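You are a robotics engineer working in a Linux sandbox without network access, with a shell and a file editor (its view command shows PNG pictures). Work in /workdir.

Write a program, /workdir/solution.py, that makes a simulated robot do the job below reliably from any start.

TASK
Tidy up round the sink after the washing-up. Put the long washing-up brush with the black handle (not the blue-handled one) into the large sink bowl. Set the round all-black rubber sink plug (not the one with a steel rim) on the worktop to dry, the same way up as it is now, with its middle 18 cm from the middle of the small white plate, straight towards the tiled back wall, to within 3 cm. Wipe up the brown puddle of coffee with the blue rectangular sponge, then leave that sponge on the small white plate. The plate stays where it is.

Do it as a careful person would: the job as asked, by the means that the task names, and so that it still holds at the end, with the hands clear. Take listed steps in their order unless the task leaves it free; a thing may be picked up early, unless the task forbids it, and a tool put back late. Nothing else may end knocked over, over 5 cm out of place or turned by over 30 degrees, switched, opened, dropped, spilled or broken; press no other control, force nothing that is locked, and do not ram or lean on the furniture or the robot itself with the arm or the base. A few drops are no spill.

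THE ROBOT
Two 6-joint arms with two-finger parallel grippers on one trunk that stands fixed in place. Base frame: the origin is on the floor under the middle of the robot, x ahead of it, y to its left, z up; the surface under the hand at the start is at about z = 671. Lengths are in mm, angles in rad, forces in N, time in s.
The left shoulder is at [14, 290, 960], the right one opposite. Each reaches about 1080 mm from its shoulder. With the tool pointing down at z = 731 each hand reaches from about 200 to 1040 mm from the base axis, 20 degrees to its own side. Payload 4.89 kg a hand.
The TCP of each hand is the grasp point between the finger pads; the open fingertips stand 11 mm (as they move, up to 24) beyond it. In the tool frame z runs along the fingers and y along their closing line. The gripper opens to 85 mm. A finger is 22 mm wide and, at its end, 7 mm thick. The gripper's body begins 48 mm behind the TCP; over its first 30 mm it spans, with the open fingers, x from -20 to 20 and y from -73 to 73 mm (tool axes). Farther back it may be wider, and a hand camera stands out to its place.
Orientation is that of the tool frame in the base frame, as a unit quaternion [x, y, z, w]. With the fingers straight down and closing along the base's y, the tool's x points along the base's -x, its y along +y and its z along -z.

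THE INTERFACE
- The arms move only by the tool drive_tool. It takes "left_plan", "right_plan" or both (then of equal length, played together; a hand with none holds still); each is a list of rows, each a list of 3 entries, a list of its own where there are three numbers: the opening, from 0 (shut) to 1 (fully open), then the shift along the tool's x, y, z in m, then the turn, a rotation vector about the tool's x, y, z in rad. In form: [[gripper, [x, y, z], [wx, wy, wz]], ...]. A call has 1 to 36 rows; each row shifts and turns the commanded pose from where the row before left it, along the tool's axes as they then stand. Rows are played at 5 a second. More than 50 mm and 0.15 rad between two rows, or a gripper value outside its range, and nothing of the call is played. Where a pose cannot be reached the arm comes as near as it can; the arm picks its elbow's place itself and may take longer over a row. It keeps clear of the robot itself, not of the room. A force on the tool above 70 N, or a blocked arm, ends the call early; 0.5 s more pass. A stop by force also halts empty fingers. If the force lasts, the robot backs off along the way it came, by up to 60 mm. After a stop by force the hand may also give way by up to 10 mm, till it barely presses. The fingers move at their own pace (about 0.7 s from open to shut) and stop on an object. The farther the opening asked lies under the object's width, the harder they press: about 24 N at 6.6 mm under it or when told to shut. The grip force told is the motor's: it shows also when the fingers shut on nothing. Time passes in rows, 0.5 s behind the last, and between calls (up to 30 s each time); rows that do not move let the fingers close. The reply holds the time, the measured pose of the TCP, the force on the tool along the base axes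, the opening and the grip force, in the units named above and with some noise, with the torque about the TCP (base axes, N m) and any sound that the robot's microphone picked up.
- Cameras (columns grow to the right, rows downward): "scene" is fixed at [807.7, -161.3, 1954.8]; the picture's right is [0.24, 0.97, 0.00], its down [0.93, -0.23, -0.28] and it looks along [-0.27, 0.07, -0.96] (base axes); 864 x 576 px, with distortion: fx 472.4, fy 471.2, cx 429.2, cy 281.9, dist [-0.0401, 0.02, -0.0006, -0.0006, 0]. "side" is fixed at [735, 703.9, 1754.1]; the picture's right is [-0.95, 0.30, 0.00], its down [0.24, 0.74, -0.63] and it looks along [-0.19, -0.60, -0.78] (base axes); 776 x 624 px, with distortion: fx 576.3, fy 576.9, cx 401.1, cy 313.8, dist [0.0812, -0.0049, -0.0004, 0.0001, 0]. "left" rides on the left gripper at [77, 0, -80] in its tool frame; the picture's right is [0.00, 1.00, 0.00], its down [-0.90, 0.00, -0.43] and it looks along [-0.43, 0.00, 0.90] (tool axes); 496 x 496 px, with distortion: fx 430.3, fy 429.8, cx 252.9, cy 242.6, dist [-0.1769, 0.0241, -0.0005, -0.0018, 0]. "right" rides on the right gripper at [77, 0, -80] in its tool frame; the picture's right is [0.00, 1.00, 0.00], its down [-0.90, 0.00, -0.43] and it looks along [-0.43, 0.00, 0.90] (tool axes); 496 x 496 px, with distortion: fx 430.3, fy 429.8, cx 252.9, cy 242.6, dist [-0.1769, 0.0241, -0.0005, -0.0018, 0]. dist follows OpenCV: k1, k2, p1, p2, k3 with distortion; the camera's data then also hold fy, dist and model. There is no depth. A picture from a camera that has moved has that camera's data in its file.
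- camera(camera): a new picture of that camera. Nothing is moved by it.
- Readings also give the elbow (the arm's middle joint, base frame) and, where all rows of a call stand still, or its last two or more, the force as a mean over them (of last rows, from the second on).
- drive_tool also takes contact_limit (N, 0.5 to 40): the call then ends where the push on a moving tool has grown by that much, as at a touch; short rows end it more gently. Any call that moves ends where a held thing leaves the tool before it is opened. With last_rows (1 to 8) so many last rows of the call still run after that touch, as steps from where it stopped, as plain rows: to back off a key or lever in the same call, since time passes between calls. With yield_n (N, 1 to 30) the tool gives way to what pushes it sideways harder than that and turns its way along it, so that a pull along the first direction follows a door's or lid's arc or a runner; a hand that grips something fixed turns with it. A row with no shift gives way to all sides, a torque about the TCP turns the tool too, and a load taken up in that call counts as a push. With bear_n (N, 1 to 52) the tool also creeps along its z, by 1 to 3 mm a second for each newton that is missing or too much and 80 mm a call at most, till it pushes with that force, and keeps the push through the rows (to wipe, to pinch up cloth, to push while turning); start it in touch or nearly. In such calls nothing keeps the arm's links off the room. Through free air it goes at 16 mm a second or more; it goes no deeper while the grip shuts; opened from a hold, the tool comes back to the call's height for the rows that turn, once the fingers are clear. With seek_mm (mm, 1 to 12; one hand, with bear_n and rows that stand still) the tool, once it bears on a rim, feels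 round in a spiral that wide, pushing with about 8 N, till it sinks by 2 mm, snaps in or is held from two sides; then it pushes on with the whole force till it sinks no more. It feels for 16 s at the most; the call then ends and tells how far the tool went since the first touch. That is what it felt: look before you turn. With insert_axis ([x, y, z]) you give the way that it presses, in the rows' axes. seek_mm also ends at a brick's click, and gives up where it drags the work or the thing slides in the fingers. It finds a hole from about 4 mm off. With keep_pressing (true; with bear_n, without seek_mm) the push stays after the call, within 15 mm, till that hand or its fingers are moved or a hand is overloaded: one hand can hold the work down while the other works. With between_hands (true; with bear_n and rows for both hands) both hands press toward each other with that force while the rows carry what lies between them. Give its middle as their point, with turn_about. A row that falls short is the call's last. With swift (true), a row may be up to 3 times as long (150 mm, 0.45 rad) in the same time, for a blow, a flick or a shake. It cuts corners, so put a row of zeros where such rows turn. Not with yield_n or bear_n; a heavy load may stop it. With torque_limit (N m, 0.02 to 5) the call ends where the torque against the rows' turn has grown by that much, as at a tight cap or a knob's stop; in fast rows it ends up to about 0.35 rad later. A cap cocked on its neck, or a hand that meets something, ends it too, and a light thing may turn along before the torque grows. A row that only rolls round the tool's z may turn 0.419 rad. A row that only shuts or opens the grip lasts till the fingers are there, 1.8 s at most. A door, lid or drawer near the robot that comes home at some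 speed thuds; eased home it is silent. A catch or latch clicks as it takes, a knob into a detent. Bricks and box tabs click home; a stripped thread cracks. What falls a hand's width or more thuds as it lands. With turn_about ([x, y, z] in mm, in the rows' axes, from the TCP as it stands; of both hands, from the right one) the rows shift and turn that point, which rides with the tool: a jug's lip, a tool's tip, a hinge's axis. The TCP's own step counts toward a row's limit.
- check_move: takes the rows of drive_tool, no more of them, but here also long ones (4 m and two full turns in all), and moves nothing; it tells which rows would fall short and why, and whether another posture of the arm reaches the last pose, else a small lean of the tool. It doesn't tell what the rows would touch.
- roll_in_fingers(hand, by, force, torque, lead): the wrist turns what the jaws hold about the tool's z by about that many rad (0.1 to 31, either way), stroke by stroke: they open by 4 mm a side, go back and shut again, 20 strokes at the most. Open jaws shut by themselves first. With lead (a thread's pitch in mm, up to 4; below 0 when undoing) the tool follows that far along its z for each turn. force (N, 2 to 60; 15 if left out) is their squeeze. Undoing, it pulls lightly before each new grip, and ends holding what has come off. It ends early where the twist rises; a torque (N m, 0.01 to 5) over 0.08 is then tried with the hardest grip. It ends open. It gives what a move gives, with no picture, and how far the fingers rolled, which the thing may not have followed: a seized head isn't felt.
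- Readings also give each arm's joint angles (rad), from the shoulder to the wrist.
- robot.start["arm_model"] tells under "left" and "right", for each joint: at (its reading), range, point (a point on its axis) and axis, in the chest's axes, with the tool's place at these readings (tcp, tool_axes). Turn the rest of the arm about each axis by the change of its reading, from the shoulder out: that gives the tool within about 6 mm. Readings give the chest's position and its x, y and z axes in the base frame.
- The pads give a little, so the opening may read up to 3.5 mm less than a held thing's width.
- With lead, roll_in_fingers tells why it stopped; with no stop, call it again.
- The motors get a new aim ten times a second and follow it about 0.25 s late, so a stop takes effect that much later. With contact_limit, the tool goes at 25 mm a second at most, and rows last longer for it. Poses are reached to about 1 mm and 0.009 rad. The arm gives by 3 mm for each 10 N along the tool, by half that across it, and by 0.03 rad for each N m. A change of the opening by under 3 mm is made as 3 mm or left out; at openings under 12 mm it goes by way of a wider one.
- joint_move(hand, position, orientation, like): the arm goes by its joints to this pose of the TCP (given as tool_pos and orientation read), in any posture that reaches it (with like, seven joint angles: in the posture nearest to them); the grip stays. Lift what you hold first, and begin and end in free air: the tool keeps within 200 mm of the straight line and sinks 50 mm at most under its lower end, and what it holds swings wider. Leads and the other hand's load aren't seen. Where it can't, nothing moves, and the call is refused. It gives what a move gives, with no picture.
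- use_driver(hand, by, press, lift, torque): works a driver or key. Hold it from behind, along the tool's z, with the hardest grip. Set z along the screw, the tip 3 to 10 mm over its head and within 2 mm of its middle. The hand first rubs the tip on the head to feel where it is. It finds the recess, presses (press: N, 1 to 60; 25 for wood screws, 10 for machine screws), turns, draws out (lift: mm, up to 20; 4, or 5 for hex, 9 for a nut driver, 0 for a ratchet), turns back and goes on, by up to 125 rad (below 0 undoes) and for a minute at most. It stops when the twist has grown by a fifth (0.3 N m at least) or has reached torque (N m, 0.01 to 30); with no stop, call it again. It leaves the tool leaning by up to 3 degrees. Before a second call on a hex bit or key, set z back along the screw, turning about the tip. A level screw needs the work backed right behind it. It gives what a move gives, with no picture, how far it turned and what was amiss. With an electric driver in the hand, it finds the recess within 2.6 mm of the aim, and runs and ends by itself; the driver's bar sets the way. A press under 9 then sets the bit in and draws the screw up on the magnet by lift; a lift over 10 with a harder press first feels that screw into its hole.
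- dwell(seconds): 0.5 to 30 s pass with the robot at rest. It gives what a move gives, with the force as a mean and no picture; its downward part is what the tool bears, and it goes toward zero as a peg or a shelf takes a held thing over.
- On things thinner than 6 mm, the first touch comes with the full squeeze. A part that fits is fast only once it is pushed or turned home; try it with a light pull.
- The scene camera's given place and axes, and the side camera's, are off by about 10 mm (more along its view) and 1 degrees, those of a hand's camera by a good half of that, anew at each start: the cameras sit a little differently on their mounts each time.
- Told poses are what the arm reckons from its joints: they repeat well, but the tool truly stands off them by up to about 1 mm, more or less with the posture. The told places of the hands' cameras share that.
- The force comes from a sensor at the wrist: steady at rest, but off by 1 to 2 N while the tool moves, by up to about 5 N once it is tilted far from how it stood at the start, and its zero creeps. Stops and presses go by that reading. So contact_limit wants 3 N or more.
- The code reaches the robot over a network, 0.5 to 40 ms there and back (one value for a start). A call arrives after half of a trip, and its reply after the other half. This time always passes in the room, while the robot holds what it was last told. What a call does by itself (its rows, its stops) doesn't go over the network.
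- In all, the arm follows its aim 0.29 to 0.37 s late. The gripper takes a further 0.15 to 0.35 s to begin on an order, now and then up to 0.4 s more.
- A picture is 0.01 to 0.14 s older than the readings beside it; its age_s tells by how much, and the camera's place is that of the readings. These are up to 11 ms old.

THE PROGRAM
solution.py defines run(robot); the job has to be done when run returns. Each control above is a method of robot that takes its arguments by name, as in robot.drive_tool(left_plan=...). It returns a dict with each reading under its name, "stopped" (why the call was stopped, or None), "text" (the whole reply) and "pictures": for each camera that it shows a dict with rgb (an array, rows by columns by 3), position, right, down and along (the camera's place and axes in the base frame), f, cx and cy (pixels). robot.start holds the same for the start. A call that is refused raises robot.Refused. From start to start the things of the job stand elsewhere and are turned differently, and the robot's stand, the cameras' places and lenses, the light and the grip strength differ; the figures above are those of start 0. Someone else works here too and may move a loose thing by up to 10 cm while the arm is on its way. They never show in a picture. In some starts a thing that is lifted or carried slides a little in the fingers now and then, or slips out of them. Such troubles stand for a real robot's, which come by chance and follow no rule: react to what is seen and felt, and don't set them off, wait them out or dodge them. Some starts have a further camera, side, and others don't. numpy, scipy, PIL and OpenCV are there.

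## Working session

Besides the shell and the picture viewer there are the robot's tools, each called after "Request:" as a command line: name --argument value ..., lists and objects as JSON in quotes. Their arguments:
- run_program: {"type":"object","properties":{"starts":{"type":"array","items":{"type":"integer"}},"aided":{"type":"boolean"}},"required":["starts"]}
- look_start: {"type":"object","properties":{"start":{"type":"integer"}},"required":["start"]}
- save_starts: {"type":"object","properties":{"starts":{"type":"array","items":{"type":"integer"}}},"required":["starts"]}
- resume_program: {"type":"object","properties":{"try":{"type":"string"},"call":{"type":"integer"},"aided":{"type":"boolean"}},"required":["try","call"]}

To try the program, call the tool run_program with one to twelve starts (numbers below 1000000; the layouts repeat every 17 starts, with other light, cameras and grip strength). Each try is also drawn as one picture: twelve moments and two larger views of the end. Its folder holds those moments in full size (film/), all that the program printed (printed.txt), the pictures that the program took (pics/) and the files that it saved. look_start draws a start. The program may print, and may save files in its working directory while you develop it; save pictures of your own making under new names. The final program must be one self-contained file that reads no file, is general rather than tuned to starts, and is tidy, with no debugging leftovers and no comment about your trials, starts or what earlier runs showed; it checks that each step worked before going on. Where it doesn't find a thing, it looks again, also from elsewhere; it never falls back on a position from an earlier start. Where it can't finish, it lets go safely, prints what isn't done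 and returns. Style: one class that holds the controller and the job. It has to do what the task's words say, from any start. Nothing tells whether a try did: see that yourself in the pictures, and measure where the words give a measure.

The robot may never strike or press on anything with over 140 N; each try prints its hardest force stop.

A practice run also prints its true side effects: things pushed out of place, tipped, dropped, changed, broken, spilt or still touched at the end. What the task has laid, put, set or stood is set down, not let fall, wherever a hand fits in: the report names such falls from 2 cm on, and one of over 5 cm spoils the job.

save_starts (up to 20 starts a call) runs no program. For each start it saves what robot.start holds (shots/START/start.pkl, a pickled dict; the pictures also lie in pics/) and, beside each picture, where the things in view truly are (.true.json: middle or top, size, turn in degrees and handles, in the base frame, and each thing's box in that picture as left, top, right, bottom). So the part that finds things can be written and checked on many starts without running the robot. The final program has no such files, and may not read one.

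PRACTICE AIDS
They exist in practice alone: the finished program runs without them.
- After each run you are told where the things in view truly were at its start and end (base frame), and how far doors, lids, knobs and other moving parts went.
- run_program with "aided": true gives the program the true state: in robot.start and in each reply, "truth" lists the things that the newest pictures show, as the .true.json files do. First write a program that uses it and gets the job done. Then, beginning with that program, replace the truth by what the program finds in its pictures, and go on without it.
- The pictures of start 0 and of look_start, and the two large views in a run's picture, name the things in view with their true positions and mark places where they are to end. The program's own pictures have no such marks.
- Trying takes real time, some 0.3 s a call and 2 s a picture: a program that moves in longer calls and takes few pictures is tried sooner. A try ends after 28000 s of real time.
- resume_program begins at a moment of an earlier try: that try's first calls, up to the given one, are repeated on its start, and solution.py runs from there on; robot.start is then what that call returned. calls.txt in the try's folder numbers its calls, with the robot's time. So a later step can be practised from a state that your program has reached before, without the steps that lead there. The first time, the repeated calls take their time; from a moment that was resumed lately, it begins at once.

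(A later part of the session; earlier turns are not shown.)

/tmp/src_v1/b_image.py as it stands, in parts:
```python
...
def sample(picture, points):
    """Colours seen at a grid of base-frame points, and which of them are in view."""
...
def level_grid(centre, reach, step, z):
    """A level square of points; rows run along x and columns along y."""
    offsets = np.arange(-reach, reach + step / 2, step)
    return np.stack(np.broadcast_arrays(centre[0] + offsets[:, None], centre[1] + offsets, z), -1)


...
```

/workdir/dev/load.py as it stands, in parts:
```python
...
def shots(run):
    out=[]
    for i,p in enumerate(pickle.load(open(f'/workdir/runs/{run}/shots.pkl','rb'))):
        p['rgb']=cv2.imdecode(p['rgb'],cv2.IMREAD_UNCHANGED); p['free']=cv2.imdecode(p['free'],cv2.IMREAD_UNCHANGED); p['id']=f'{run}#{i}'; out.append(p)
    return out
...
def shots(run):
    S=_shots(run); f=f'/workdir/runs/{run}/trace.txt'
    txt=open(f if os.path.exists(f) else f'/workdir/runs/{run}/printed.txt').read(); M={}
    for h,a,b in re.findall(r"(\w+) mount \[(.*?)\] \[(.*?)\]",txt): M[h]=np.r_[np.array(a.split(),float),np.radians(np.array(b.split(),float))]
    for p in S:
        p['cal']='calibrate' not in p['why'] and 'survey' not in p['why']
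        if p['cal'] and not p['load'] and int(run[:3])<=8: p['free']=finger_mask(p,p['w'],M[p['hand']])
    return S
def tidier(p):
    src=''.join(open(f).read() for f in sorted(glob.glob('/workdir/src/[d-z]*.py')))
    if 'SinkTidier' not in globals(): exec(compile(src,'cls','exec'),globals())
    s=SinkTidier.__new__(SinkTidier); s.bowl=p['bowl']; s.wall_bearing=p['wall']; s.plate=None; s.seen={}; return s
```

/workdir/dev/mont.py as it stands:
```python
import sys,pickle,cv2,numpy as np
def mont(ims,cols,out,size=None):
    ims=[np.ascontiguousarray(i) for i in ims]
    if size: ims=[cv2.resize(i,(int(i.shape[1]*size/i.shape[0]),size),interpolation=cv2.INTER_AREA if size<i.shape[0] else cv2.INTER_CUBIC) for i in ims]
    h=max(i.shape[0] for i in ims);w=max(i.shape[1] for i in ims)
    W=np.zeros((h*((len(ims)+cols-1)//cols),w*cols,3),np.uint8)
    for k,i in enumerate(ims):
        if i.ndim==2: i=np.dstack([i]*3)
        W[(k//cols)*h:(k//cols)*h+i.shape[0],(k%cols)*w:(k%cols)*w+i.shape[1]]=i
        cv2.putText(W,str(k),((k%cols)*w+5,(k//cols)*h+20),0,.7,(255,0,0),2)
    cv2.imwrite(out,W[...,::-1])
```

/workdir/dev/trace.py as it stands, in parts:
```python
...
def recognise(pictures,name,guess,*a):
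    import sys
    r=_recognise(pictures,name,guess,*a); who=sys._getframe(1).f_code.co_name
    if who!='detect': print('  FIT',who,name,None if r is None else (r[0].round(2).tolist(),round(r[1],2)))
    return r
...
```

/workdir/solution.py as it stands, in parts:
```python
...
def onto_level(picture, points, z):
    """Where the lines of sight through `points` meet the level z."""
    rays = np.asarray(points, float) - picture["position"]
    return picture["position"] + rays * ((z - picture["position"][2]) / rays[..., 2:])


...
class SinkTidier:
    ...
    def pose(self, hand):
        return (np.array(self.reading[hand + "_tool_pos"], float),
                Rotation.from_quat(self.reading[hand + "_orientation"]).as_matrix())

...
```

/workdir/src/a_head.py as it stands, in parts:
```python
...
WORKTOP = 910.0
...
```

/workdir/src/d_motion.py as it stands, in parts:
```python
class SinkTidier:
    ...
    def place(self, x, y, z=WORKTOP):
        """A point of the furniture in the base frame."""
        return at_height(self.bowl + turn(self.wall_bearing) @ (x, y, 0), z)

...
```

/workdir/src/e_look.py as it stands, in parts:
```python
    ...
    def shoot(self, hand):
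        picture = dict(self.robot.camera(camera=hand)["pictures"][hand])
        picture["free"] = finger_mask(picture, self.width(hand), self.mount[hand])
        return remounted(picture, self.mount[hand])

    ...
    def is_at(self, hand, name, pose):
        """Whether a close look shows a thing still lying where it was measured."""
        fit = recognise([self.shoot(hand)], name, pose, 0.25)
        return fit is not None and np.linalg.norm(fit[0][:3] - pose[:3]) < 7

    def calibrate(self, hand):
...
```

```bash
cd /workdir; cut -c1-190 runs/009_start16/trace.txt; ls runs/009_start16
```

```text
   TRUTH dish brush [883.0, -88.0, 937.0] -90.0 1 [910.0, 965.0] t 0.0
   TRUTH rubber stopper [895.0, -289.0, 924.0] -90.0 0 [910.0, 938.0] t 0.0
   TRUTH blue sponge [380.0, 100.0, 923.0] None None None t 0.0
   TRUTH side plate [507.0, 558.0, 920.0] -90.0 0 [910.0, 930.0] t 0.0
   TRUTH lid [814.0, 64.0, 1039.0] -50.0 0 [1030.0, 1047.0] t 0.0
  2.3 l n=8 to [ 575  219 1071] err [-0.1  0.4 -0.2] yaw -21 w 85.2 0.1 F [0.2, -0.6, -0.8] gap 160   
   TRUTH brush dish [871.0, 30.0, 922.0] -90.0 0 [910.0, 934.0] t 2.3
   TRUTH pan brush [924.0, -20.0, 922.0] -89.0 3 [894.0, 950.0] t 2.3
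  shot 0 left ['look', 'calibrate']
  6.0 l n=15 to [ 648  186 1069] err [-0.3 -0.2 -0.2] yaw -90 w 85.2 0.0 F [0.3, 0.5, -0.8] gap 131   
  shot 1 left ['look', 'calibrate']
  9.0 l n=12 to [ 623  200 1175] err [0.7 0.1 0.2] yaw -21 w 85.2 0.0 F [-0.8, 0.1, 0.0] gap 170   
  shot 2 left ['look', 'calibrate']
  12.4 l n=14 to [ 607  212 1063] err [0.1 0.3 0.3] yaw 47 w 85.2 0.0 F [-0.1, -0.5, -0.5] gap 141   
  shot 3 left ['look', 'calibrate']
  15.6 l n=11 to [ 350  430 1240] err [ 0.   0.2 -0.1] yaw 0 w 85.2 0.1 F [0.5, -0.1, -0.3] gap 329   
  18.6 r n=12 to [ 593  135 1071] err [-0.2 -0.3 -0.4] yaw 46 w 85.2 0.1 F [-1.2, -1.2, 0.5] gap 157   
  shot 4 right ['look', 'calibrate']
  22.0 r n=14 to [ 623  173 1067] err [0.4 0.2 0.3] yaw 115 w 85.2 0.1 F [-0.5, 0.0, 0.2] gap 144   
  shot 5 right ['look', 'calibrate']
  24.9 r n=11 to [ 593  134 1164] err [-0.4 -0.5 -0.3] yaw 46 w 85.2 0.0 F [-0.5, -0.5, 0.6] gap 201   
  shot 6 right ['look', 'calibrate']
  27.9 r n=12 to [ 620  155 1063] err [0.4 0.6 0.2] yaw -23 w 85.2 0.1 F [-0.7, -0.4, 0.7] gap 141   
  shot 7 right ['look', 'calibrate']
  30.9 r n=11 to [ 572 -179 1235] err [-0.9 -0.4 -0.3] yaw 0 w 85.2 0.0 F [0.0, 0.4, 0.8] gap 164   
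  shot 8 right ['look', 'survey']
  34.4 r n=14 to [ 624 -234 1235] err [ 0.7 -0.1 -0.9] yaw 86 w 85.2 0.0 F [0.0, 0.2, 0.7] gap 72   
  shot 9 right ['look', 'survey']
right mount [-4.7 -0.3  3.4] [-0.21  0.17 -0.11]
left mount [-5.3  0.2  0.2] [ 0.09 -0.47  0.29]
bowl [ 631.3 -214.     0. ] -0.08
  39.0 r n=16 to [ 777 -163 1200] err [-0.2 -0.3 -0.5] yaw 0 w 85.2 0.1 F [-0.6, -0.2, 0.2] gap 46   
  shot 10 right ['look', 'find']
  FOUND brush [ 8.9367e+02 -1.4533e+02  9.3395e+02  1.7700e+00 -2.0000e-02]
  45.4 r n=19 to [ 773 -152 1063] err [ 0.7 -0.  -0. ] yaw 102 w 85.2 0.1 F [-0.4, -1.4, -0.3] gap 44   
  shot 11 right ['measure_brush', 'pick_brush']
  46.6 r n=3 to [ 825 -141 1040] err [-0.1  0.2  0.2] yaw 102 w 85.2 0.1 F [-0.9, -0.9, -0.7] gap 33   
  shot 12 right ['measure_brush', 'pick_brush']
  FIT measure_brush brush ([890.34, -146.04, 939.2, 1.89, 0.17], 1.49)
  jaws right 36.0 -> 35.6 0.0
  50.0 r n=3 to [850 -99 987] err [-0.1  0.  -0.6] yaw 103 w 36.0 0.1 F [-1.0, -1.1, 0.3] gap 44   
  shot 13 right ['is_at', 'go_in']
  FIT is_at brush ([886.37, -149.31, 951.2, 1.89, 0.14], 0.79)
  51.6 r n=3 to [ 816 -110 1046] err [-0.4 -0.3 -0.3] yaw 103 w 36.0 0.0 F [-0.7, -1.3, -0.6] gap 56   
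  jaws right 85.0 -> 85.2 0.1
  57.6 r n=19 to [ 799 -164 1224] err [ 0.2 -0.7 -0.6] yaw 0 w 85.2 0.1 F [-0.5, -0.2, 0.0] gap 52   
  shot 14 right ['look', 'find']
  FOUND brush [ 8.9340e+02 -1.4527e+02  9.3392e+02  1.7900e+00 -2.0000e-02]
  64.0 r n=19 to [ 772 -154 1063] err [-1.1 -0.6  0.6] yaw 103 w 85.2 0.0 F [-0.7, -1.1, -0.2] gap 40   
  shot 15 right ['measure_brush', 'pick_brush']
  65.3 r n=3 to [ 825 -142 1040] err [ 0.3  0.2 -0.9] yaw 103 w 85.2 0.1 F [-0.7, -1.3, -0.6] gap 34   
  shot 16 right ['measure_brush', 'pick_brush']
  FIT measure_brush brush ([890.5, -145.92, 938.91, 1.89, 0.16], 1.56)
  jaws right 36.0 -> 36.4 0.1
  68.6 r n=3 to [850 -99 987] err [ 0.2  0.3 -0.4] yaw 103 w 36.4 0.0 F [-0.8, -1.6, 0.1] gap 45   
  shot 17 right ['is_at', 'go_in']
  FIT is_at brush ([886.4, -149.34, 950.89, 1.86, 0.07], 0.8)
  70.4 r n=3 to [ 816 -110 1046] err [-0.  -0.   0.2] yaw 103 w 36.4 0.1 F [-1.3, -1.0, -0.1] gap 56   
  jaws right 85.0 -> 85.2 0.2
  76.4 r n=19 to [ 799 -164 1224] err [-0.2 -0.4 -0.3] yaw 0 w 85.2 0.1 F [-0.5, -0.7, -0.2] gap 55   
  shot 18 right ['look', 'find']
  FOUND brush [ 8.9456e+02 -1.4507e+02  9.3133e+02  1.7700e+00 -5.0000e-02]
  82.5 r n=19 to [ 771 -153 1063] err [0.8 0.3 0.9] yaw 103 w 85.2 0.0 F [-0.9, -1.3, -0.4] gap 42   
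  shot 19 right ['measure_brush', 'pick_brush']
  83.8 r n=3 to [ 824 -141 1040] err [ 0.3 -0.6 -0.7] yaw 103 w 85.2 0.1 F [-1.1, -1.7, -0.3] gap 35   
  shot 20 right ['measure_brush', 'pick_brush']
  FIT measure_brush brush ([890.41, -145.82, 939.01, 1.88, 0.15], 1.52)
  jaws right 36.0 -> 35.6 0.1
  87.4 r n=3 to [851 -98 986] err [-0.2  1.2  0.1] yaw 103 w 35.6 0.0 F [-0.8, -1.4, -0.1] gap 44   
  shot 21 right ['is_at', 'go_in']
  FIT is_at brush ([886.63, -149.33, 951.01, 1.85, 0.06], 0.76)
  89.0 r n=3 to [ 816 -108 1046] err [-0.1 -0.9 -0.2] yaw 103 w 35.6 0.0 F [-0.7, -1.4, -1.0] gap 56   
  jaws right 85.0 -> 85.2 0.1
  94.9 r n=19 to [ 800 -164 1221] err [ 0.4 -0.6 -0.3] yaw 0 w 85.2 0.1 F [0.0, -0.8, 0.0] gap 52   
  shot 22 right ['look', 'find']
  FOUND brush [ 891.61 -145.49  936.54    1.8    -0.  ]
  101.0 r n=19 to [ 773 -154 1063] err [0.3 0.6 0.1] yaw 103 w 85.2 0.0 F [-1.0, -1.4, -0.3] gap 39   
  shot 23 right ['measure_brush', 'pick_brush']
  102.2 r n=3 to [ 825 -142 1040] err [-0.7 -0.6 -0.3] yaw 103 w 84.8 0.1 F [-0.9, -1.5, -0.3] gap 34   
  shot 24 right ['measure_brush', 'pick_brush']
  FIT measure_brush brush ([889.81, -146.47, 940.02, 1.89, 0.17], 1.56)
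  jaws right 36.0 -> 36.4 0.2
  105.9 r n=3 to [ 849 -100  988] err [ 0.5  0.2 -0.5] yaw 103 w 36.4 0.0 F [-1.1, -1.2, -0.3] gap 43   
  shot 25 right ['is_at', 'go_in']
  FIT is_at brush ([890.61, -145.75, 940.02, 1.9, 0.18], 0.89)
  109.3 r n=12 to [872 -92 950] err [ 0.6 -0.3  0.8] yaw 103 w 36.4 0.1 F [-1.2, -1.4, 0.1] gap 23 {'contact_limit': 5}  
  jaws right 0.0 -> 12.4 25.0
  111.9 r n=4 to [868 -94 991] err [ 0.1  0.6 -0.5] yaw 103 w 12.4 25.9 F [-0.3, -1.6, -1.2] gap -16   
   TRUTH dish brush [881.0, -89.0, 977.0] -91.0 2 [948.0, 1006.0] t 111.9
  113.5 r n=4 to [ 815 -146 1015] err [-0.8 -0.2 -0.6] yaw 103 w 12.4 26.1 F [-0.6, -1.2, -1.5] gap 24   
   TRUTH dish brush [827.0, -142.0, 1002.0] -91.0 2 [973.0, 1030.0] t 113.5
  115.8 r n=8 to [ 566 -214 1000] err [ 0.4 -0.9 -0.2] yaw 105 w 12.4 26.2 F [0.4, 0.1, -0.4] gap 84   
   TRUTH dish brush [570.0, -213.0, 982.0] -87.0 32 [912.0, 1053.0] t 115.8
  118.0 r n=8 to [ 567 -215  789] err [0.7 0.7 0.2] yaw 105 w 12.4 26.0 F [0.0, 0.0, -0.1] gap 48   
   TRUTH dish brush [571.0, -212.0, 771.0] -87.0 32 [700.0, 841.0] t 118.0
  122.5 r n=26 to [ 567 -215  689] err [-0.8  0.9 29.9] yaw 105 w 12.4 25.6 F [-0.2, 0.4, 1.3] gap 5 {'contact_limit': 4} STOP stopped in row 20 (right hand): the force on the tool changed b
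   TRUTH dish brush [570.0, -211.0, 700.0] -87.0 29 [649.0, 751.0] t 122.5
  jaws right 45.0 -> 45.2 0.1
  125.0 r n=3 to [ 565 -214  789] err [ 0.2 -0.   0.1] yaw 105 w 45.2 0.1 F [0.0, 0.1, -0.3] gap 82   
   TRUTH dish brush [565.0, -210.0, 690.0] -88.0 1 [663.0, 718.0] t 125.0
  jaws right 85.0 -> 85.2 0.0
  130.4 r n=17 to [ 505 -214 1048] err [-0.3 -0.4  0. ] yaw 0 w 85.2 0.0 F [0.3, -0.1, -0.2] gap 164   
  shot 26 right ['look', 'find']
  FOUND brush [ 5.7698e+02 -2.6604e+02  6.9007e+02  1.9000e+00  1.4000e-01]
  133.0 l n=3 to [ 424  426 1213] err [ 0.2 -0.   0.4] yaw 0 w 85.2 0.0 F [0.3, 0.7, -0.7] gap 304   
  shot 27 left ['look', 'find']
  FOUND plate [505.9  557.17 910.    -0.     0.  ]
  134.7 l n=3 to [ 350  430 1240] err [-0.5 -0.3 -0.4] yaw 0 w 85.2 0.0 F [0.4, -0.1, -0.6] gap 329   
  136.9 r n=8 to [ 721 -277 1175] err [ 0.1 -1.8 -0.8] yaw 0 w 85.2 0.1 F [-0.3, -1.1, -0.4] gap 69   
  shot 28 right ['look', 'find']
  FOUND plug [ 894.6 -289.3  910.     0.    -0. ]
  141.8 r n=19 to [ 833 -232 1038] err [-0.2 -0.1  0.4] yaw 47 w 85.2 0.1 F [0.0, -0.4, -1.2] gap 34   
  shot 29 right ['pick_plug', 'put_plug_behind_plate']
  FIT pick_plug plug ([895.21, -289.44, 910.0, -0.0, -0.0], 0.88)
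  jaws right 28.0 -> 28.4 0.0
  144.7 r n=3 to [ 850 -248  973] err [ 0.2  0.8 -0.2] yaw 47 w 28.4 0.0 F [0.1, -1.0, -0.6] gap 46   
  shot 30 right ['is_at', 'go_in']
  FIT is_at plug ([895.33, -289.1, 910.0, -0.0, -0.0], 0.54)
  147.4 r n=9 to [ 863 -259  942] err [-0.1  0.4  0.1] yaw 47 w 28.4 0.1 F [-0.2, -0.5, -0.8] gap 25 {'contact_limit': 5}  
  jaws right 0.0 -> 12.4 25.5
  150.2 r n=4 to [ 858 -255  987] err [ 0.  -0.2 -0.2] yaw 47 w 12.4 26.0 F [0.0, -0.7, -2.1] gap 12   
   TRUTH rubber stopper [891.0, -286.0, 970.0] -90.0 1 [955.0, 985.0] t 150.2
  151.9 r n=4 to [ 783 -256 1012] err [-0.7 -0.4  0. ] yaw 47 w 12.4 25.6 F [0.0, -0.5, -1.3] gap 32   
   TRUTH rubber stopper [815.0, -287.0, 995.0] -90.0 1 [980.0, 1010.0] t 151.9
  158.4 r n=28 to [649 135 987] err [ 0.4 -0.4  0.7] yaw 133 w 12.4 25.5 F [-1.1, -1.2, -0.5] gap 39   
   TRUTH rubber stopper [683.0, 166.0, 971.0] -4.0 1 [955.0, 986.0] t 158.4
  161.8 r n=17 to [650 135 922] err [ 0.3  0.3 19.2] yaw 133 w 12.4 25.9 F [-0.5, -0.6, 1.0] gap -7 {'contact_limit': 4} STOP stopped in row 15 (right hand): the force on the tool changed by
   TRUTH rubber stopper [683.0, 166.0, 925.0] -4.0 1 [909.0, 940.0] t 161.8
  jaws right 28.0 -> 28.4 0.0
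  164.2 r n=3 to [ 625  112 1002] err [-0.6 -0.5 -0.4] yaw 133 w 28.4 0.2 F [-0.9, -1.2, 0.3] gap 84   
  169.9 r n=25 to [ 390 -300 1210] err [1.9 0.  0.5] yaw 0 w 28.4 0.1 F [-0.1, 0.1, 0.1] gap 232   
  172.8 l n=11 to [ 612  135 1213] err [-0.6 -0.3  0.3] yaw 0 w 85.2 0.0 F [0.7, 0.0, -0.7] gap 245   
  shot 31 left ['look', 'find']
  FOUND plug [682.95 166.03 910.    -0.     0.  ]
  177.0 l n=16 to [ 605  198 1038] err [0.7 0.6 0.3] yaw 68 w 85.2 0.1 F [0.9, -0.1, -0.6] gap 106   
  shot 32 left ['pick_plug', 'put_plug_behind_plate']
  FIT pick_plug plug ([682.71, 166.36, 910.0, -0.0, 0.0], 0.84)
  jaws left 28.0 -> 27.6 0.1
  180.0 l n=3 to [625 190 973] err [-0.5 -0.3 -0.3] yaw 68 w 27.6 0.1 F [0.7, -1.1, -0.9] gap 54   
  shot 33 left ['is_at', 'go_in']
  FIT is_at plug ([684.36, 166.69, 910.0, -0.0, 0.0], 0.54)
  182.6 l n=9 to [642 183 942] err [-0.1  0.3 -0.6] yaw 68 w 27.6 0.0 F [1.0, -1.0, -1.1] gap 23 {'contact_limit': 5}  
  jaws left 0.0 -> 12.8 26.0
  185.4 l n=4 to [636 185 987] err [0.1 0.1 0. ] yaw 68 w 12.8 25.9 F [1.2, -0.7, -2.1] gap 40   
   TRUTH rubber stopper [677.0, 168.0, 971.0] -4.0 2 [955.0, 986.0] t 185.4
  188.2 l n=11 to [642 547 987] err [-0.7 -0.  -1. ] yaw 102 w 12.8 25.7 F [1.2, -0.7, -1.6] gap 39   
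   TRUTH rubber stopper [685.0, 557.0, 970.0] 31.0 2 [954.0, 986.0] t 188.2
  191.6 l n=17 to [642 547 922] err [ 0.2  0.  18.9] yaw 103 w 12.8 25.5 F [1.5, -1.2, -0.8] gap -7 {'contact_limit': 4} STOP stopped in row 14 (left hand): the force on the tool changed by 
   TRUTH rubber stopper [686.0, 557.0, 925.0] 31.0 2 [909.0, 941.0] t 191.6
  jaws left 28.0 -> 27.6 0.1
  194.0 l n=3 to [ 608  540 1002] err [ 0.1 -0.5  0.1] yaw 103 w 27.6 0.0 F [2.1, -0.8, -0.3] gap 78   
  jaws left 85.0 -> 85.2 0.2
  200.2 l n=21 to [ 604  547 1213] err [0.8 0.1 0.2] yaw 0 w 85.2 0.1 F [-0.4, 0.3, -0.7] gap 209   
  shot 34 left ['look', 'find']
  FOUND plug [685.6  557.41 910.    -0.     0.  ]
  203.5 l n=12 to [ 464  156 1213] err [-1.3 -0.3 -0. ] yaw 0 w 85.2 0.1 F [0.5, 0.1, -1.0] gap 300   
  shot 35 left ['look', 'find']
  FOUND coffee (1255, array([478.,  42., 910.]), array([552., 136., 910.]))
  204.6 l n=2 to [ 424  156 1213] err [-0.1  0.2 -0.3] yaw 0 w 85.2 0.1 F [0.6, 0.1, -0.4] gap 295   
  shot 36 left ['look', 'find']
  FOUND sponge [379.21 101.   914.86   1.64  -0.  ]
  208.5 l n=14 to [ 379  101 1052] err [-0.5 -0.3 -0.1] yaw -86 w 85.2 0.1 F [0.0, -0.6, -1.1] gap 141   
  shot 37 left ['pick_sponge', 'wipe_up_coffee']
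  FIT pick_sponge sponge ([379.46, 100.6, 911.8, 1.64, 0.0], 1.0)
  210.0 l n=4 to [379 101 974] err [-0.5 -0.2  0.2] yaw -86 w 85.2 0.0 F [0.2, -0.6, -0.3] gap 63   
  shot 38 left ['is_at', 'go_in']
  FIT is_at sponge ([379.34, 99.84, 911.07, 1.64, 0.0], 1.0)
  212.6 l n=9 to [379 101 939] err [ 0.7 -0.3  0.4] yaw -86 w 85.2 0.0 F [0.5, -0.1, -0.1] gap 29 {'contact_limit': 5}  
  jaws left 42.0 -> 44.4 6.1
  215.6 l n=4 to [379 101 989] err [-0.2  0.6 -2.3] yaw -86 w 43.6 4.4 F [0.3, 0.7, -0.7] gap 49   
   TRUTH blue sponge [379.0, 101.0, 962.0] None None None t 215.6
  217.0 l n=4 to [453  66 982] err [ 0.3  0.2 -0.1] yaw -90 w 43.6 4.1 F [0.5, 0.0, -0.9] gap 43   
   TRUTH blue sponge [453.0, 66.0, 957.0] None None None t 217.0
  220.0 l n=17 to [453  67 917] err [ 0.3 -0.2 27.2] yaw -90 w 44.0 5.2 F [0.4, 0.6, 2.0] gap 5 {'contact_limit': 4} STOP stopped in row 12 (left hand): the force on the tool changed by as m
   TRUTH blue sponge [453.0, 66.0, 923.0] None None None t 220.0
  222.4 l n=9 to [577  66 944] err [-0.9 -0.6 -4.1] yaw -90 w 44.4 5.6 F [-1.2, -0.1, 2.6] gap 2 {'bear_n': 5}  
   TRUTH blue sponge [574.0, 66.0, 923.0] None None None t 222.4
  223.4 l n=2 to [577  89 940] err [ 0.5  0.3 -0.7] yaw -90 w 44.4 5.9 F [0.2, -2.7, 2.5] gap 0 {'bear_n': 5}  
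   TRUTH blue sponge [577.0, 88.0, 923.0] None None None t 223.4
  225.8 l n=9 to [453  89 939] err [ 1.7  1.1 -1.7] yaw -90 w 44.4 6.4 F [2.8, 0.2, 3.6] gap -1 {'bear_n': 5}  
   TRUTH blue sponge [456.0, 90.0, 923.0] None None None t 225.8
  226.8 l n=2 to [453 112 938] err [-0.6 -1.4 -0.4] yaw -90 w 44.4 5.9 F [0.7, -2.8, 4.2] gap -1 {'bear_n': 5}  
   TRUTH blue sponge [452.0, 109.0, 923.0] None None None t 226.8
  229.2 l n=9 to [577 112 937] err [-1.5  1.1 -0.7] yaw -90 w 44.4 6.5 F [-3.4, 0.1, 4.1] gap -3 {'bear_n': 5}  
   TRUTH blue sponge [573.0, 113.0, 923.0] None None None t 229.2
  230.6 l n=4 to [575 113 992] err [ 0.7  0.1 -3.3] yaw -90 w 43.6 4.0 F [0.3, 0.4, -0.9] gap 50   
   TRUTH blue sponge [576.0, 113.0, 964.0] None None None t 230.6
  233.8 l n=13 to [506 557 988] err [ 0.9 -0.4  0.5] yaw -90 w 43.6 4.2 F [0.1, 0.2, -0.7] gap 45   
   TRUTH blue sponge [507.0, 557.0, 964.0] None None None t 233.8
  jaws right 85.0 -> 85.2 0.1
  238.4 r n=12 to [ 495   91 1156] err [-0.4  0.2 -0.8] yaw 0 w 85.2 0.1 F [0.0, -0.1, -0.1] gap 245   
  shot 39 right ['look', 'coffee_left']
  COFFEE left 0
  239.5 l n=2 to [506 557 988] err [-1.  -0.3  0.4] yaw -90 w 43.6 4.1 F [-0.4, -0.3, -0.1] gap 44   
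  242.6 l n=17 to [505 557 923] err [ 1.   0.3 26.3] yaw -90 w 44.4 5.7 F [-0.1, 0.5, 1.3] gap 5 {'contact_limit': 4} STOP stopped in row 13 (left hand): the force on the tool changed by as 
   TRUTH blue sponge [506.0, 557.0, 929.0] None None None t 242.6
  jaws left 85.0 -> 85.2 0.0
  245.0 l n=3 to [ 506  557 1019] err [ 0.1  0.1 -0.2] yaw -90 w 85.2 0.1 F [0.6, 0.6, -1.3] gap 102   
  248.6 l n=15 to [ 468  557 1213] err [-0.2 -0.3  0.1] yaw 0 w 85.2 0.1 F [0.1, 0.6, -0.8] gap 295   
  shot 40 left ['look', 'find']
  FOUND sponge [505.87 556.76 914.99   1.57   0.  ]
  249.9 l n=2 to [ 468  557 1213] err [-0.1 -0.1 -0.1] yaw 0 w 85.2 0.1 F [0.1, 0.4, -0.5] gap 295   
  shot 41 left ['look', 'find']
  FOUND plate [506.1  557.31 910.     0.     0.  ]
  252.9 r n=11 to [ 516 -266 1070] err [-0.4  0.5  0.2] yaw 0 w 85.2 0.1 F [0.4, 0.4, 0.2] gap 140   
  shot 42 right ['look', 'find']
  FOUND brush [ 5.7789e+02 -2.6699e+02  6.8912e+02  1.8400e+00 -9.0000e-02]
  255.2 l n=2 to [ 468  557 1213] err [-0.1 -0.1  0.2] yaw 0 w 85.2 0.2 F [-0.2, 0.0, -1.2] gap 297   
  shot 43 left ['look', 'find']
  FOUND plate [506.05 557.2  910.    -0.     0.  ]
  257.3 l n=6 to [ 648  557 1213] err [-0.4 -0.1  0.5] yaw 0 w 85.2 0.0 F [0.2, 0.0, 0.0] gap 172   
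  shot 44 left ['look', 'find']
  FOUND plug [685.87 557.69 910.     0.    -0.  ]
  261.0 l n=14 to [ 495   91 1156] err [ 1.6 -0.6  0.2] yaw 0 w 85.2 0.1 F [0.2, -0.1, -0.3] gap 194   
  shot 45 left ['look', 'coffee_left']
  COFFEE left 0
  264.2 l n=13 to [ 468  557 1218] err [-0.1  0.5 -1.5] yaw 0 w 85.2 0.1 F [0.2, 0.3, -0.6] gap 301   
  shot 46 left ['look', 'find']
  FOUND sponge [506.08 556.46 915.01   1.57  -0.  ]
  265.6 l n=2 to [ 468  557 1213] err [0.3 0.1 0.3] yaw 0 w 85.2 0.1 F [0.5, -0.2, -0.2] gap 297   
  shot 47 left ['look', 'find']
  FOUND plate [506.05 557.34 910.    -0.     0.  ]
The job is done.
  267.7 r n=6 to [ 390 -300 1210] err [ 0.  -0.4 -0.1] yaw 0 w 85.2 0.1 F [0.0, -0.1, 0.1] gap 231   
  269.5 l n=6 to [ 350  430 1240] err [-0.3 -0.1 -0.4] yaw 0 w 85.2 0.0 F [0.6, 0.2, -0.4] gap 329   
cpu 23
calls.txt
film
film.png
pics
printed.txt
shots.pkl
solution.py
trace.txt
```

View /workdir/runs/009_start16/film.png

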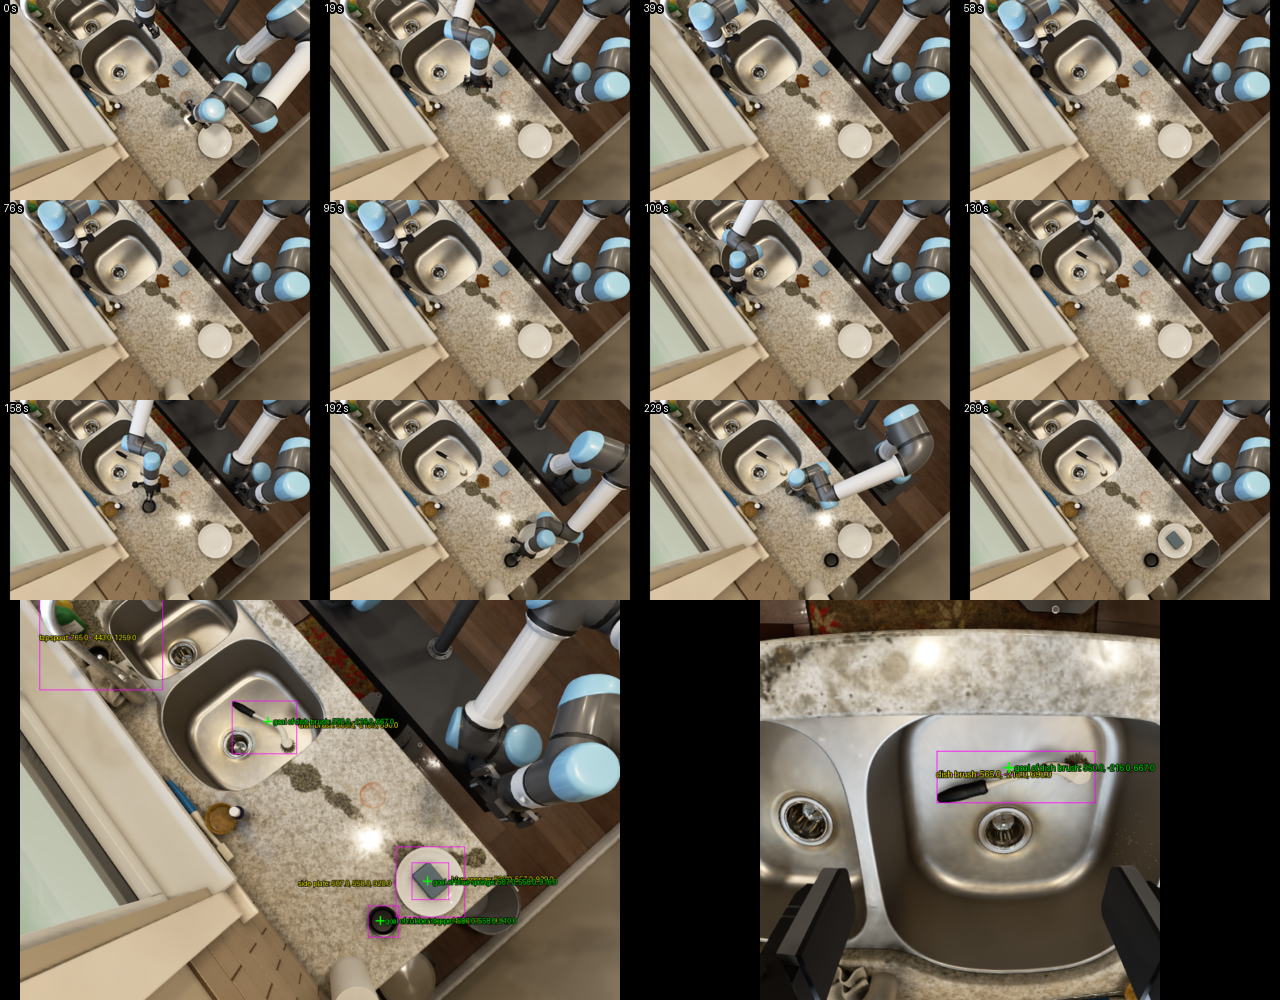

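```bash
cd /workdir; cat runs/009_start16/printed.txt; cat dev/load.py; grep -E "FOUND|FIT|COFFEE|STOP" runs/009_start4/trace.txt | cut -c1-150
```

```text
The job is done.
import glob,pickle,json,sys,time
sys.path.insert(0,'/workdir/dev')
from mont import mont
import cv2, numpy as np
for f in sorted(glob.glob('/workdir/src/[abc]*.py')): exec(compile(open(f).read(),f,'exec'))
def start(s):
    d=pickle.load(open(f'/workdir/shots/{s}/start.pkl','rb')); T={}
    for f in glob.glob(f'/workdir/shots/{s}/pics/*.true.json'):
        for t in json.load(open(f))['things']: T[t['name']+('_top' if 'top' in t else '')]=t
    for h in HANDS: d['pictures'][h]['free']=finger_mask(d['pictures'][h],85)
    return d,T
def shots(run):
    out=[]
    for i,p in enumerate(pickle.load(open(f'/workdir/runs/{run}/shots.pkl','rb'))):
        p['rgb']=cv2.imdecode(p['rgb'],cv2.IMREAD_UNCHANGED); p['free']=cv2.imdecode(p['free'],cv2.IMREAD_UNCHANGED); p['id']=f'{run}#{i}'; out.append(p)
    return out
def runs(pat='0*'): 
    import os
    return [os.path.basename(os.path.dirname(f)) for f in sorted(glob.glob(f'/workdir/runs/{pat}/shots.pkl')) if int(os.path.basename(os.path.dirname(f))[:3])>=6]
def tr(p,n): return next((t for t in p['truth'] or [] if t['name']==n and 'centre' in t),None)
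def draw(p,thing,pose,half=65,label='',mid=(0,0,10),size=260):
    c=placed(np.array([mid],float),pose)[0]
    u=project(p,c); d=np.linalg.norm(c-p['position']); h=max(8,int(half*p['f']/d))
    im=cv2.getRectSubPix(p['rgb'],(2*h+1,2*h+1),tuple(map(float,np.clip(u,0,495)))); im=(255*(im/255.)**0.6).astype(np.uint8); u=np.clip(u,0,495)
    k=size/(2*h+1); im=cv2.resize(im,(size,size),interpolation=cv2.INTER_CUBIC)
    for body,_ in thing:
        for q in project(p,placed(outline(p,body,pose)[0],pose)): cv2.circle(im,tuple(((q-u+h+.5)*k).astype(int).tolist()),1,(0,255,0),-1)
    cv2.putText(im,label,(2,size-6),0,.45,(255,255,0),1); return im
import re,os
_shots=shots
def shots(run):
    S=_shots(run); f=f'/workdir/runs/{run}/trace.txt'
    txt=open(f if os.path.exists(f) else f'/workdir/runs/{run}/printed.txt').read(); M={}
    for h,a,b in re.findall(r"(\w+) mount \[(.*?)\] \[(.*?)\]",txt): M[h]=np.r_[np.array(a.split(),float),np.radians(np.array(b.split(),float))]
    for p in S:
        p['cal']='calibrate' not in p['why'] and 'survey' not in p['why']
        if p['cal'] and not p['load'] and int(run[:3])<=8: p['free']=finger_mask(p,p['w'],M[p['hand']])
    return S
def tidier(p):
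    src=''.join(open(f).read() for f in sorted(glob.glob('/workdir/src/[d-z]*.py')))
    if 'SinkTidier' not in globals(): exec(compile(src,'cls','exec'),globals())
    s=SinkTidier.__new__(SinkTidier); s.bowl=p['bowl']; s.wall_bearing=p['wall']; s.plate=None; s.seen={}; return s
  FOUND brush [ 8.9820e+02 -1.9596e+02  9.2516e+02  1.7300e+00 -7.0000e-02]
  FIT measure_brush brush ([887.84, -197.19, 941.43, 1.89, 0.18], 1.57)
  FIT is_at brush ([888.54, -196.95, 942.31, 1.91, 0.19], 0.94)
  70.3 r n=25 to [ 565 -263  690] err [-0.1 -0.4 31. ] yaw 104 w 12.3 33.6 F [-0.6, -0.1, 1.6] gap 9 {'contact_limit': 4} STOP stopped in row 20 (righ
  FOUND brush [ 5.6973e+02 -3.1403e+02  6.9880e+02  1.9300e+00  1.8000e-01]
  FOUND plate [505.41 430.78 910.     0.     0.  ]
  FOUND plug [ 893.89 -339.55  910.     -0.     -0.  ]
  FIT pick_plug plug ([894.2, -339.58, 910.0, 0.0, -0.0], 0.84)
  FIT is_at plug ([894.54, -339.68, 910.0, 0.0, -0.0], 0.54)
  112.5 r n=17 to [647  87 922] err [ 0.2  0.4 19.3] yaw 131 w 13.7 33.8 F [-0.9, -0.2, 0.9] gap -7 {'contact_limit': 4} STOP stopped in row 14 (right
  FOUND plug [680.95 118.91 910.     0.     0.  ]
  FIT pick_plug plug ([680.84, 118.28, 910.0, -0.0, -0.0], 0.86)
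  FIT is_at plug ([680.81, 118.22, 910.0, 0.0, 0.0], 0.49)
  143.1 l n=17 to [642 430 922] err [ 0.3 -0.6 19.7] yaw 91 w 13.7 34.0 F [-0.1, -2.6, 1.4] gap -6 {'contact_limit': 4} STOP stopped in row 14 (left h
  FOUND plug [688.08 430.46 910.     0.     0.  ]
  FOUND coffee (1289, array([479.,  -8., 910.]), array([553.,  86., 910.]))
  FOUND sponge [379.2   52.13 913.34   1.63  -0.  ]
  FIT pick_sponge sponge ([379.7, 51.19, 911.09, 1.64, 0.0], 1.0)
  FIT is_at sponge ([380.29, 50.48, 909.88, 1.64, 0.0], 1.0)
  172.1 l n=17 to [454  16 917] err [ 0.  -0.3 26.6] yaw -90 w 43.1 6.2 F [0.0, 0.2, 1.1] gap 6 {'contact_limit': 4} STOP stopped in row 13 (left hand
  COFFEE left 0
  195.1 l n=17 to [505 430 923] err [ 0.5  0.8 26.6] yaw -91 w 43.1 5.6 F [0.4, 0.1, 1.6] gap 6 {'contact_limit': 4} STOP stopped in row 13 (left hand
  FOUND sponge [505.27 430.92 914.8    1.56  -0.  ]
  FOUND plate [505.14 431.01 910.     0.     0.  ]
  FOUND brush [ 5.7669e+02 -3.1647e+02  6.7800e+02  1.8300e+00 -1.4000e-01]
  FOUND plate [505.51 430.91 910.     0.     0.  ]
  FOUND plug [688.19 430.63 910.    -0.    -0.  ]
  COFFEE left 0
  FOUND sponge [505.69 430.73 914.1    1.56   0.  ]
  FOUND plate [505.18 430.81 910.     0.     0.  ]
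```

```bash
cd /workdir; cat > /tmp/w.py <<'E'
exec(open('/workdir/dev/load.py').read())
ims=[]
for run in ('009_start16','009_start4'):
    S=shots(run); s=tidier(S[-1]); c=s.place(-116,303)
    for p in S:
        if p['why'][1]=='coffee_left' or (p['why'][1]=='find' and p['why'][2]=='wipe_up_coffee'):
            col,seen=sample(p,level_grid(c,130,0.7,WORKTOP)); im=np.ascontiguousarray(col[::-1,::-1]).astype(np.uint8); cv2.putText(im,p['id'],(3,15),0,.5,(255,0,0),1); ims.append(im)
mont(ims,3,'/tmp/w.png',400)
E
python /tmp/w.py
```

```text
(no output)
```

View /tmp/w.png

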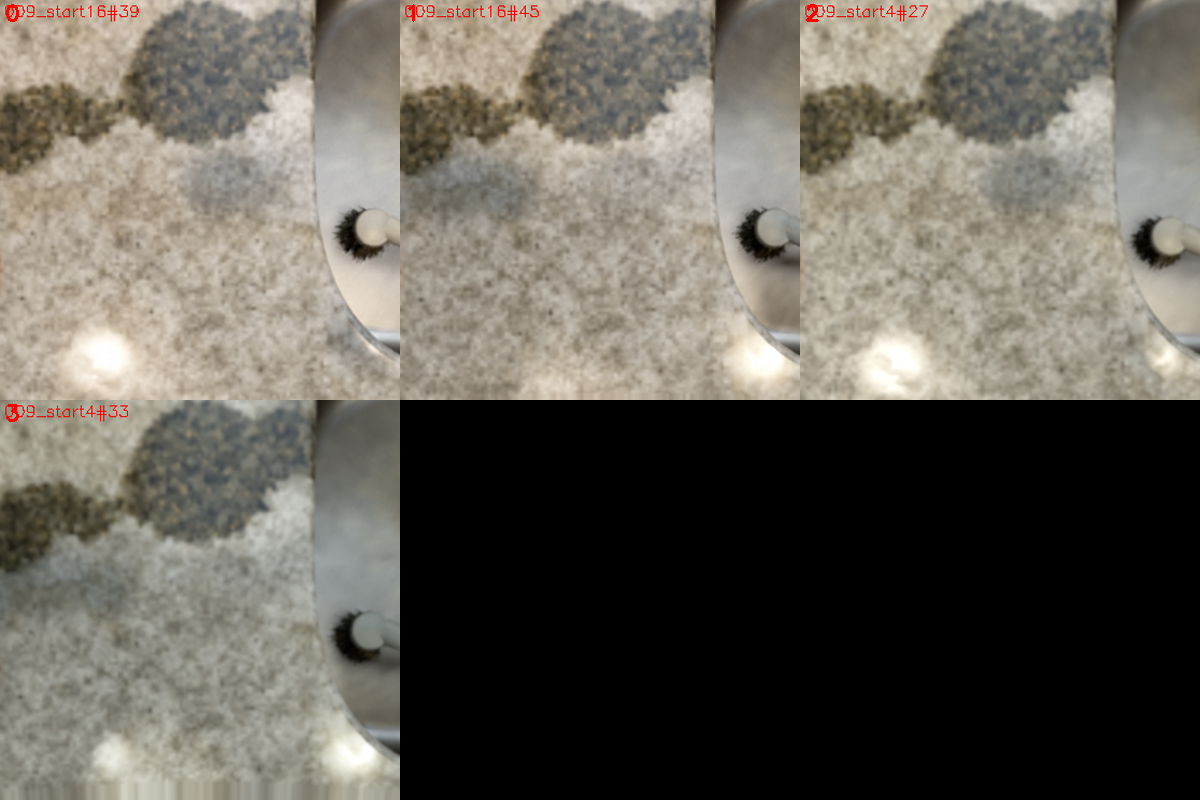

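```bash
cd /workdir; python - <<'E'
s=open('src/e_look.py').read()
s=s.replace('''        fit = recognise([self.shoot(hand)], name, pose, 0.25)
        return fit is not None and np.linalg.norm(fit[0][:3] - pose[:3]) < 7
''','''        picture = self.shoot(hand)
        fit = recognise([picture], name, pose, 0.25)
        return fit is not None and np.linalg.norm(onto_level(picture, fit[0][:3], pose[2]) - pose[:3]) < 7
''')
open('src/e_look.py','w').write(s)
E
cat src/*.py dev/trace.py > solution.py; python -c "import ast;ast.parse(open('solution.py').read())"; df -h /workdir | tail -1
```

```text
/dev/vda        252G  2.2G   80G   3% /
```

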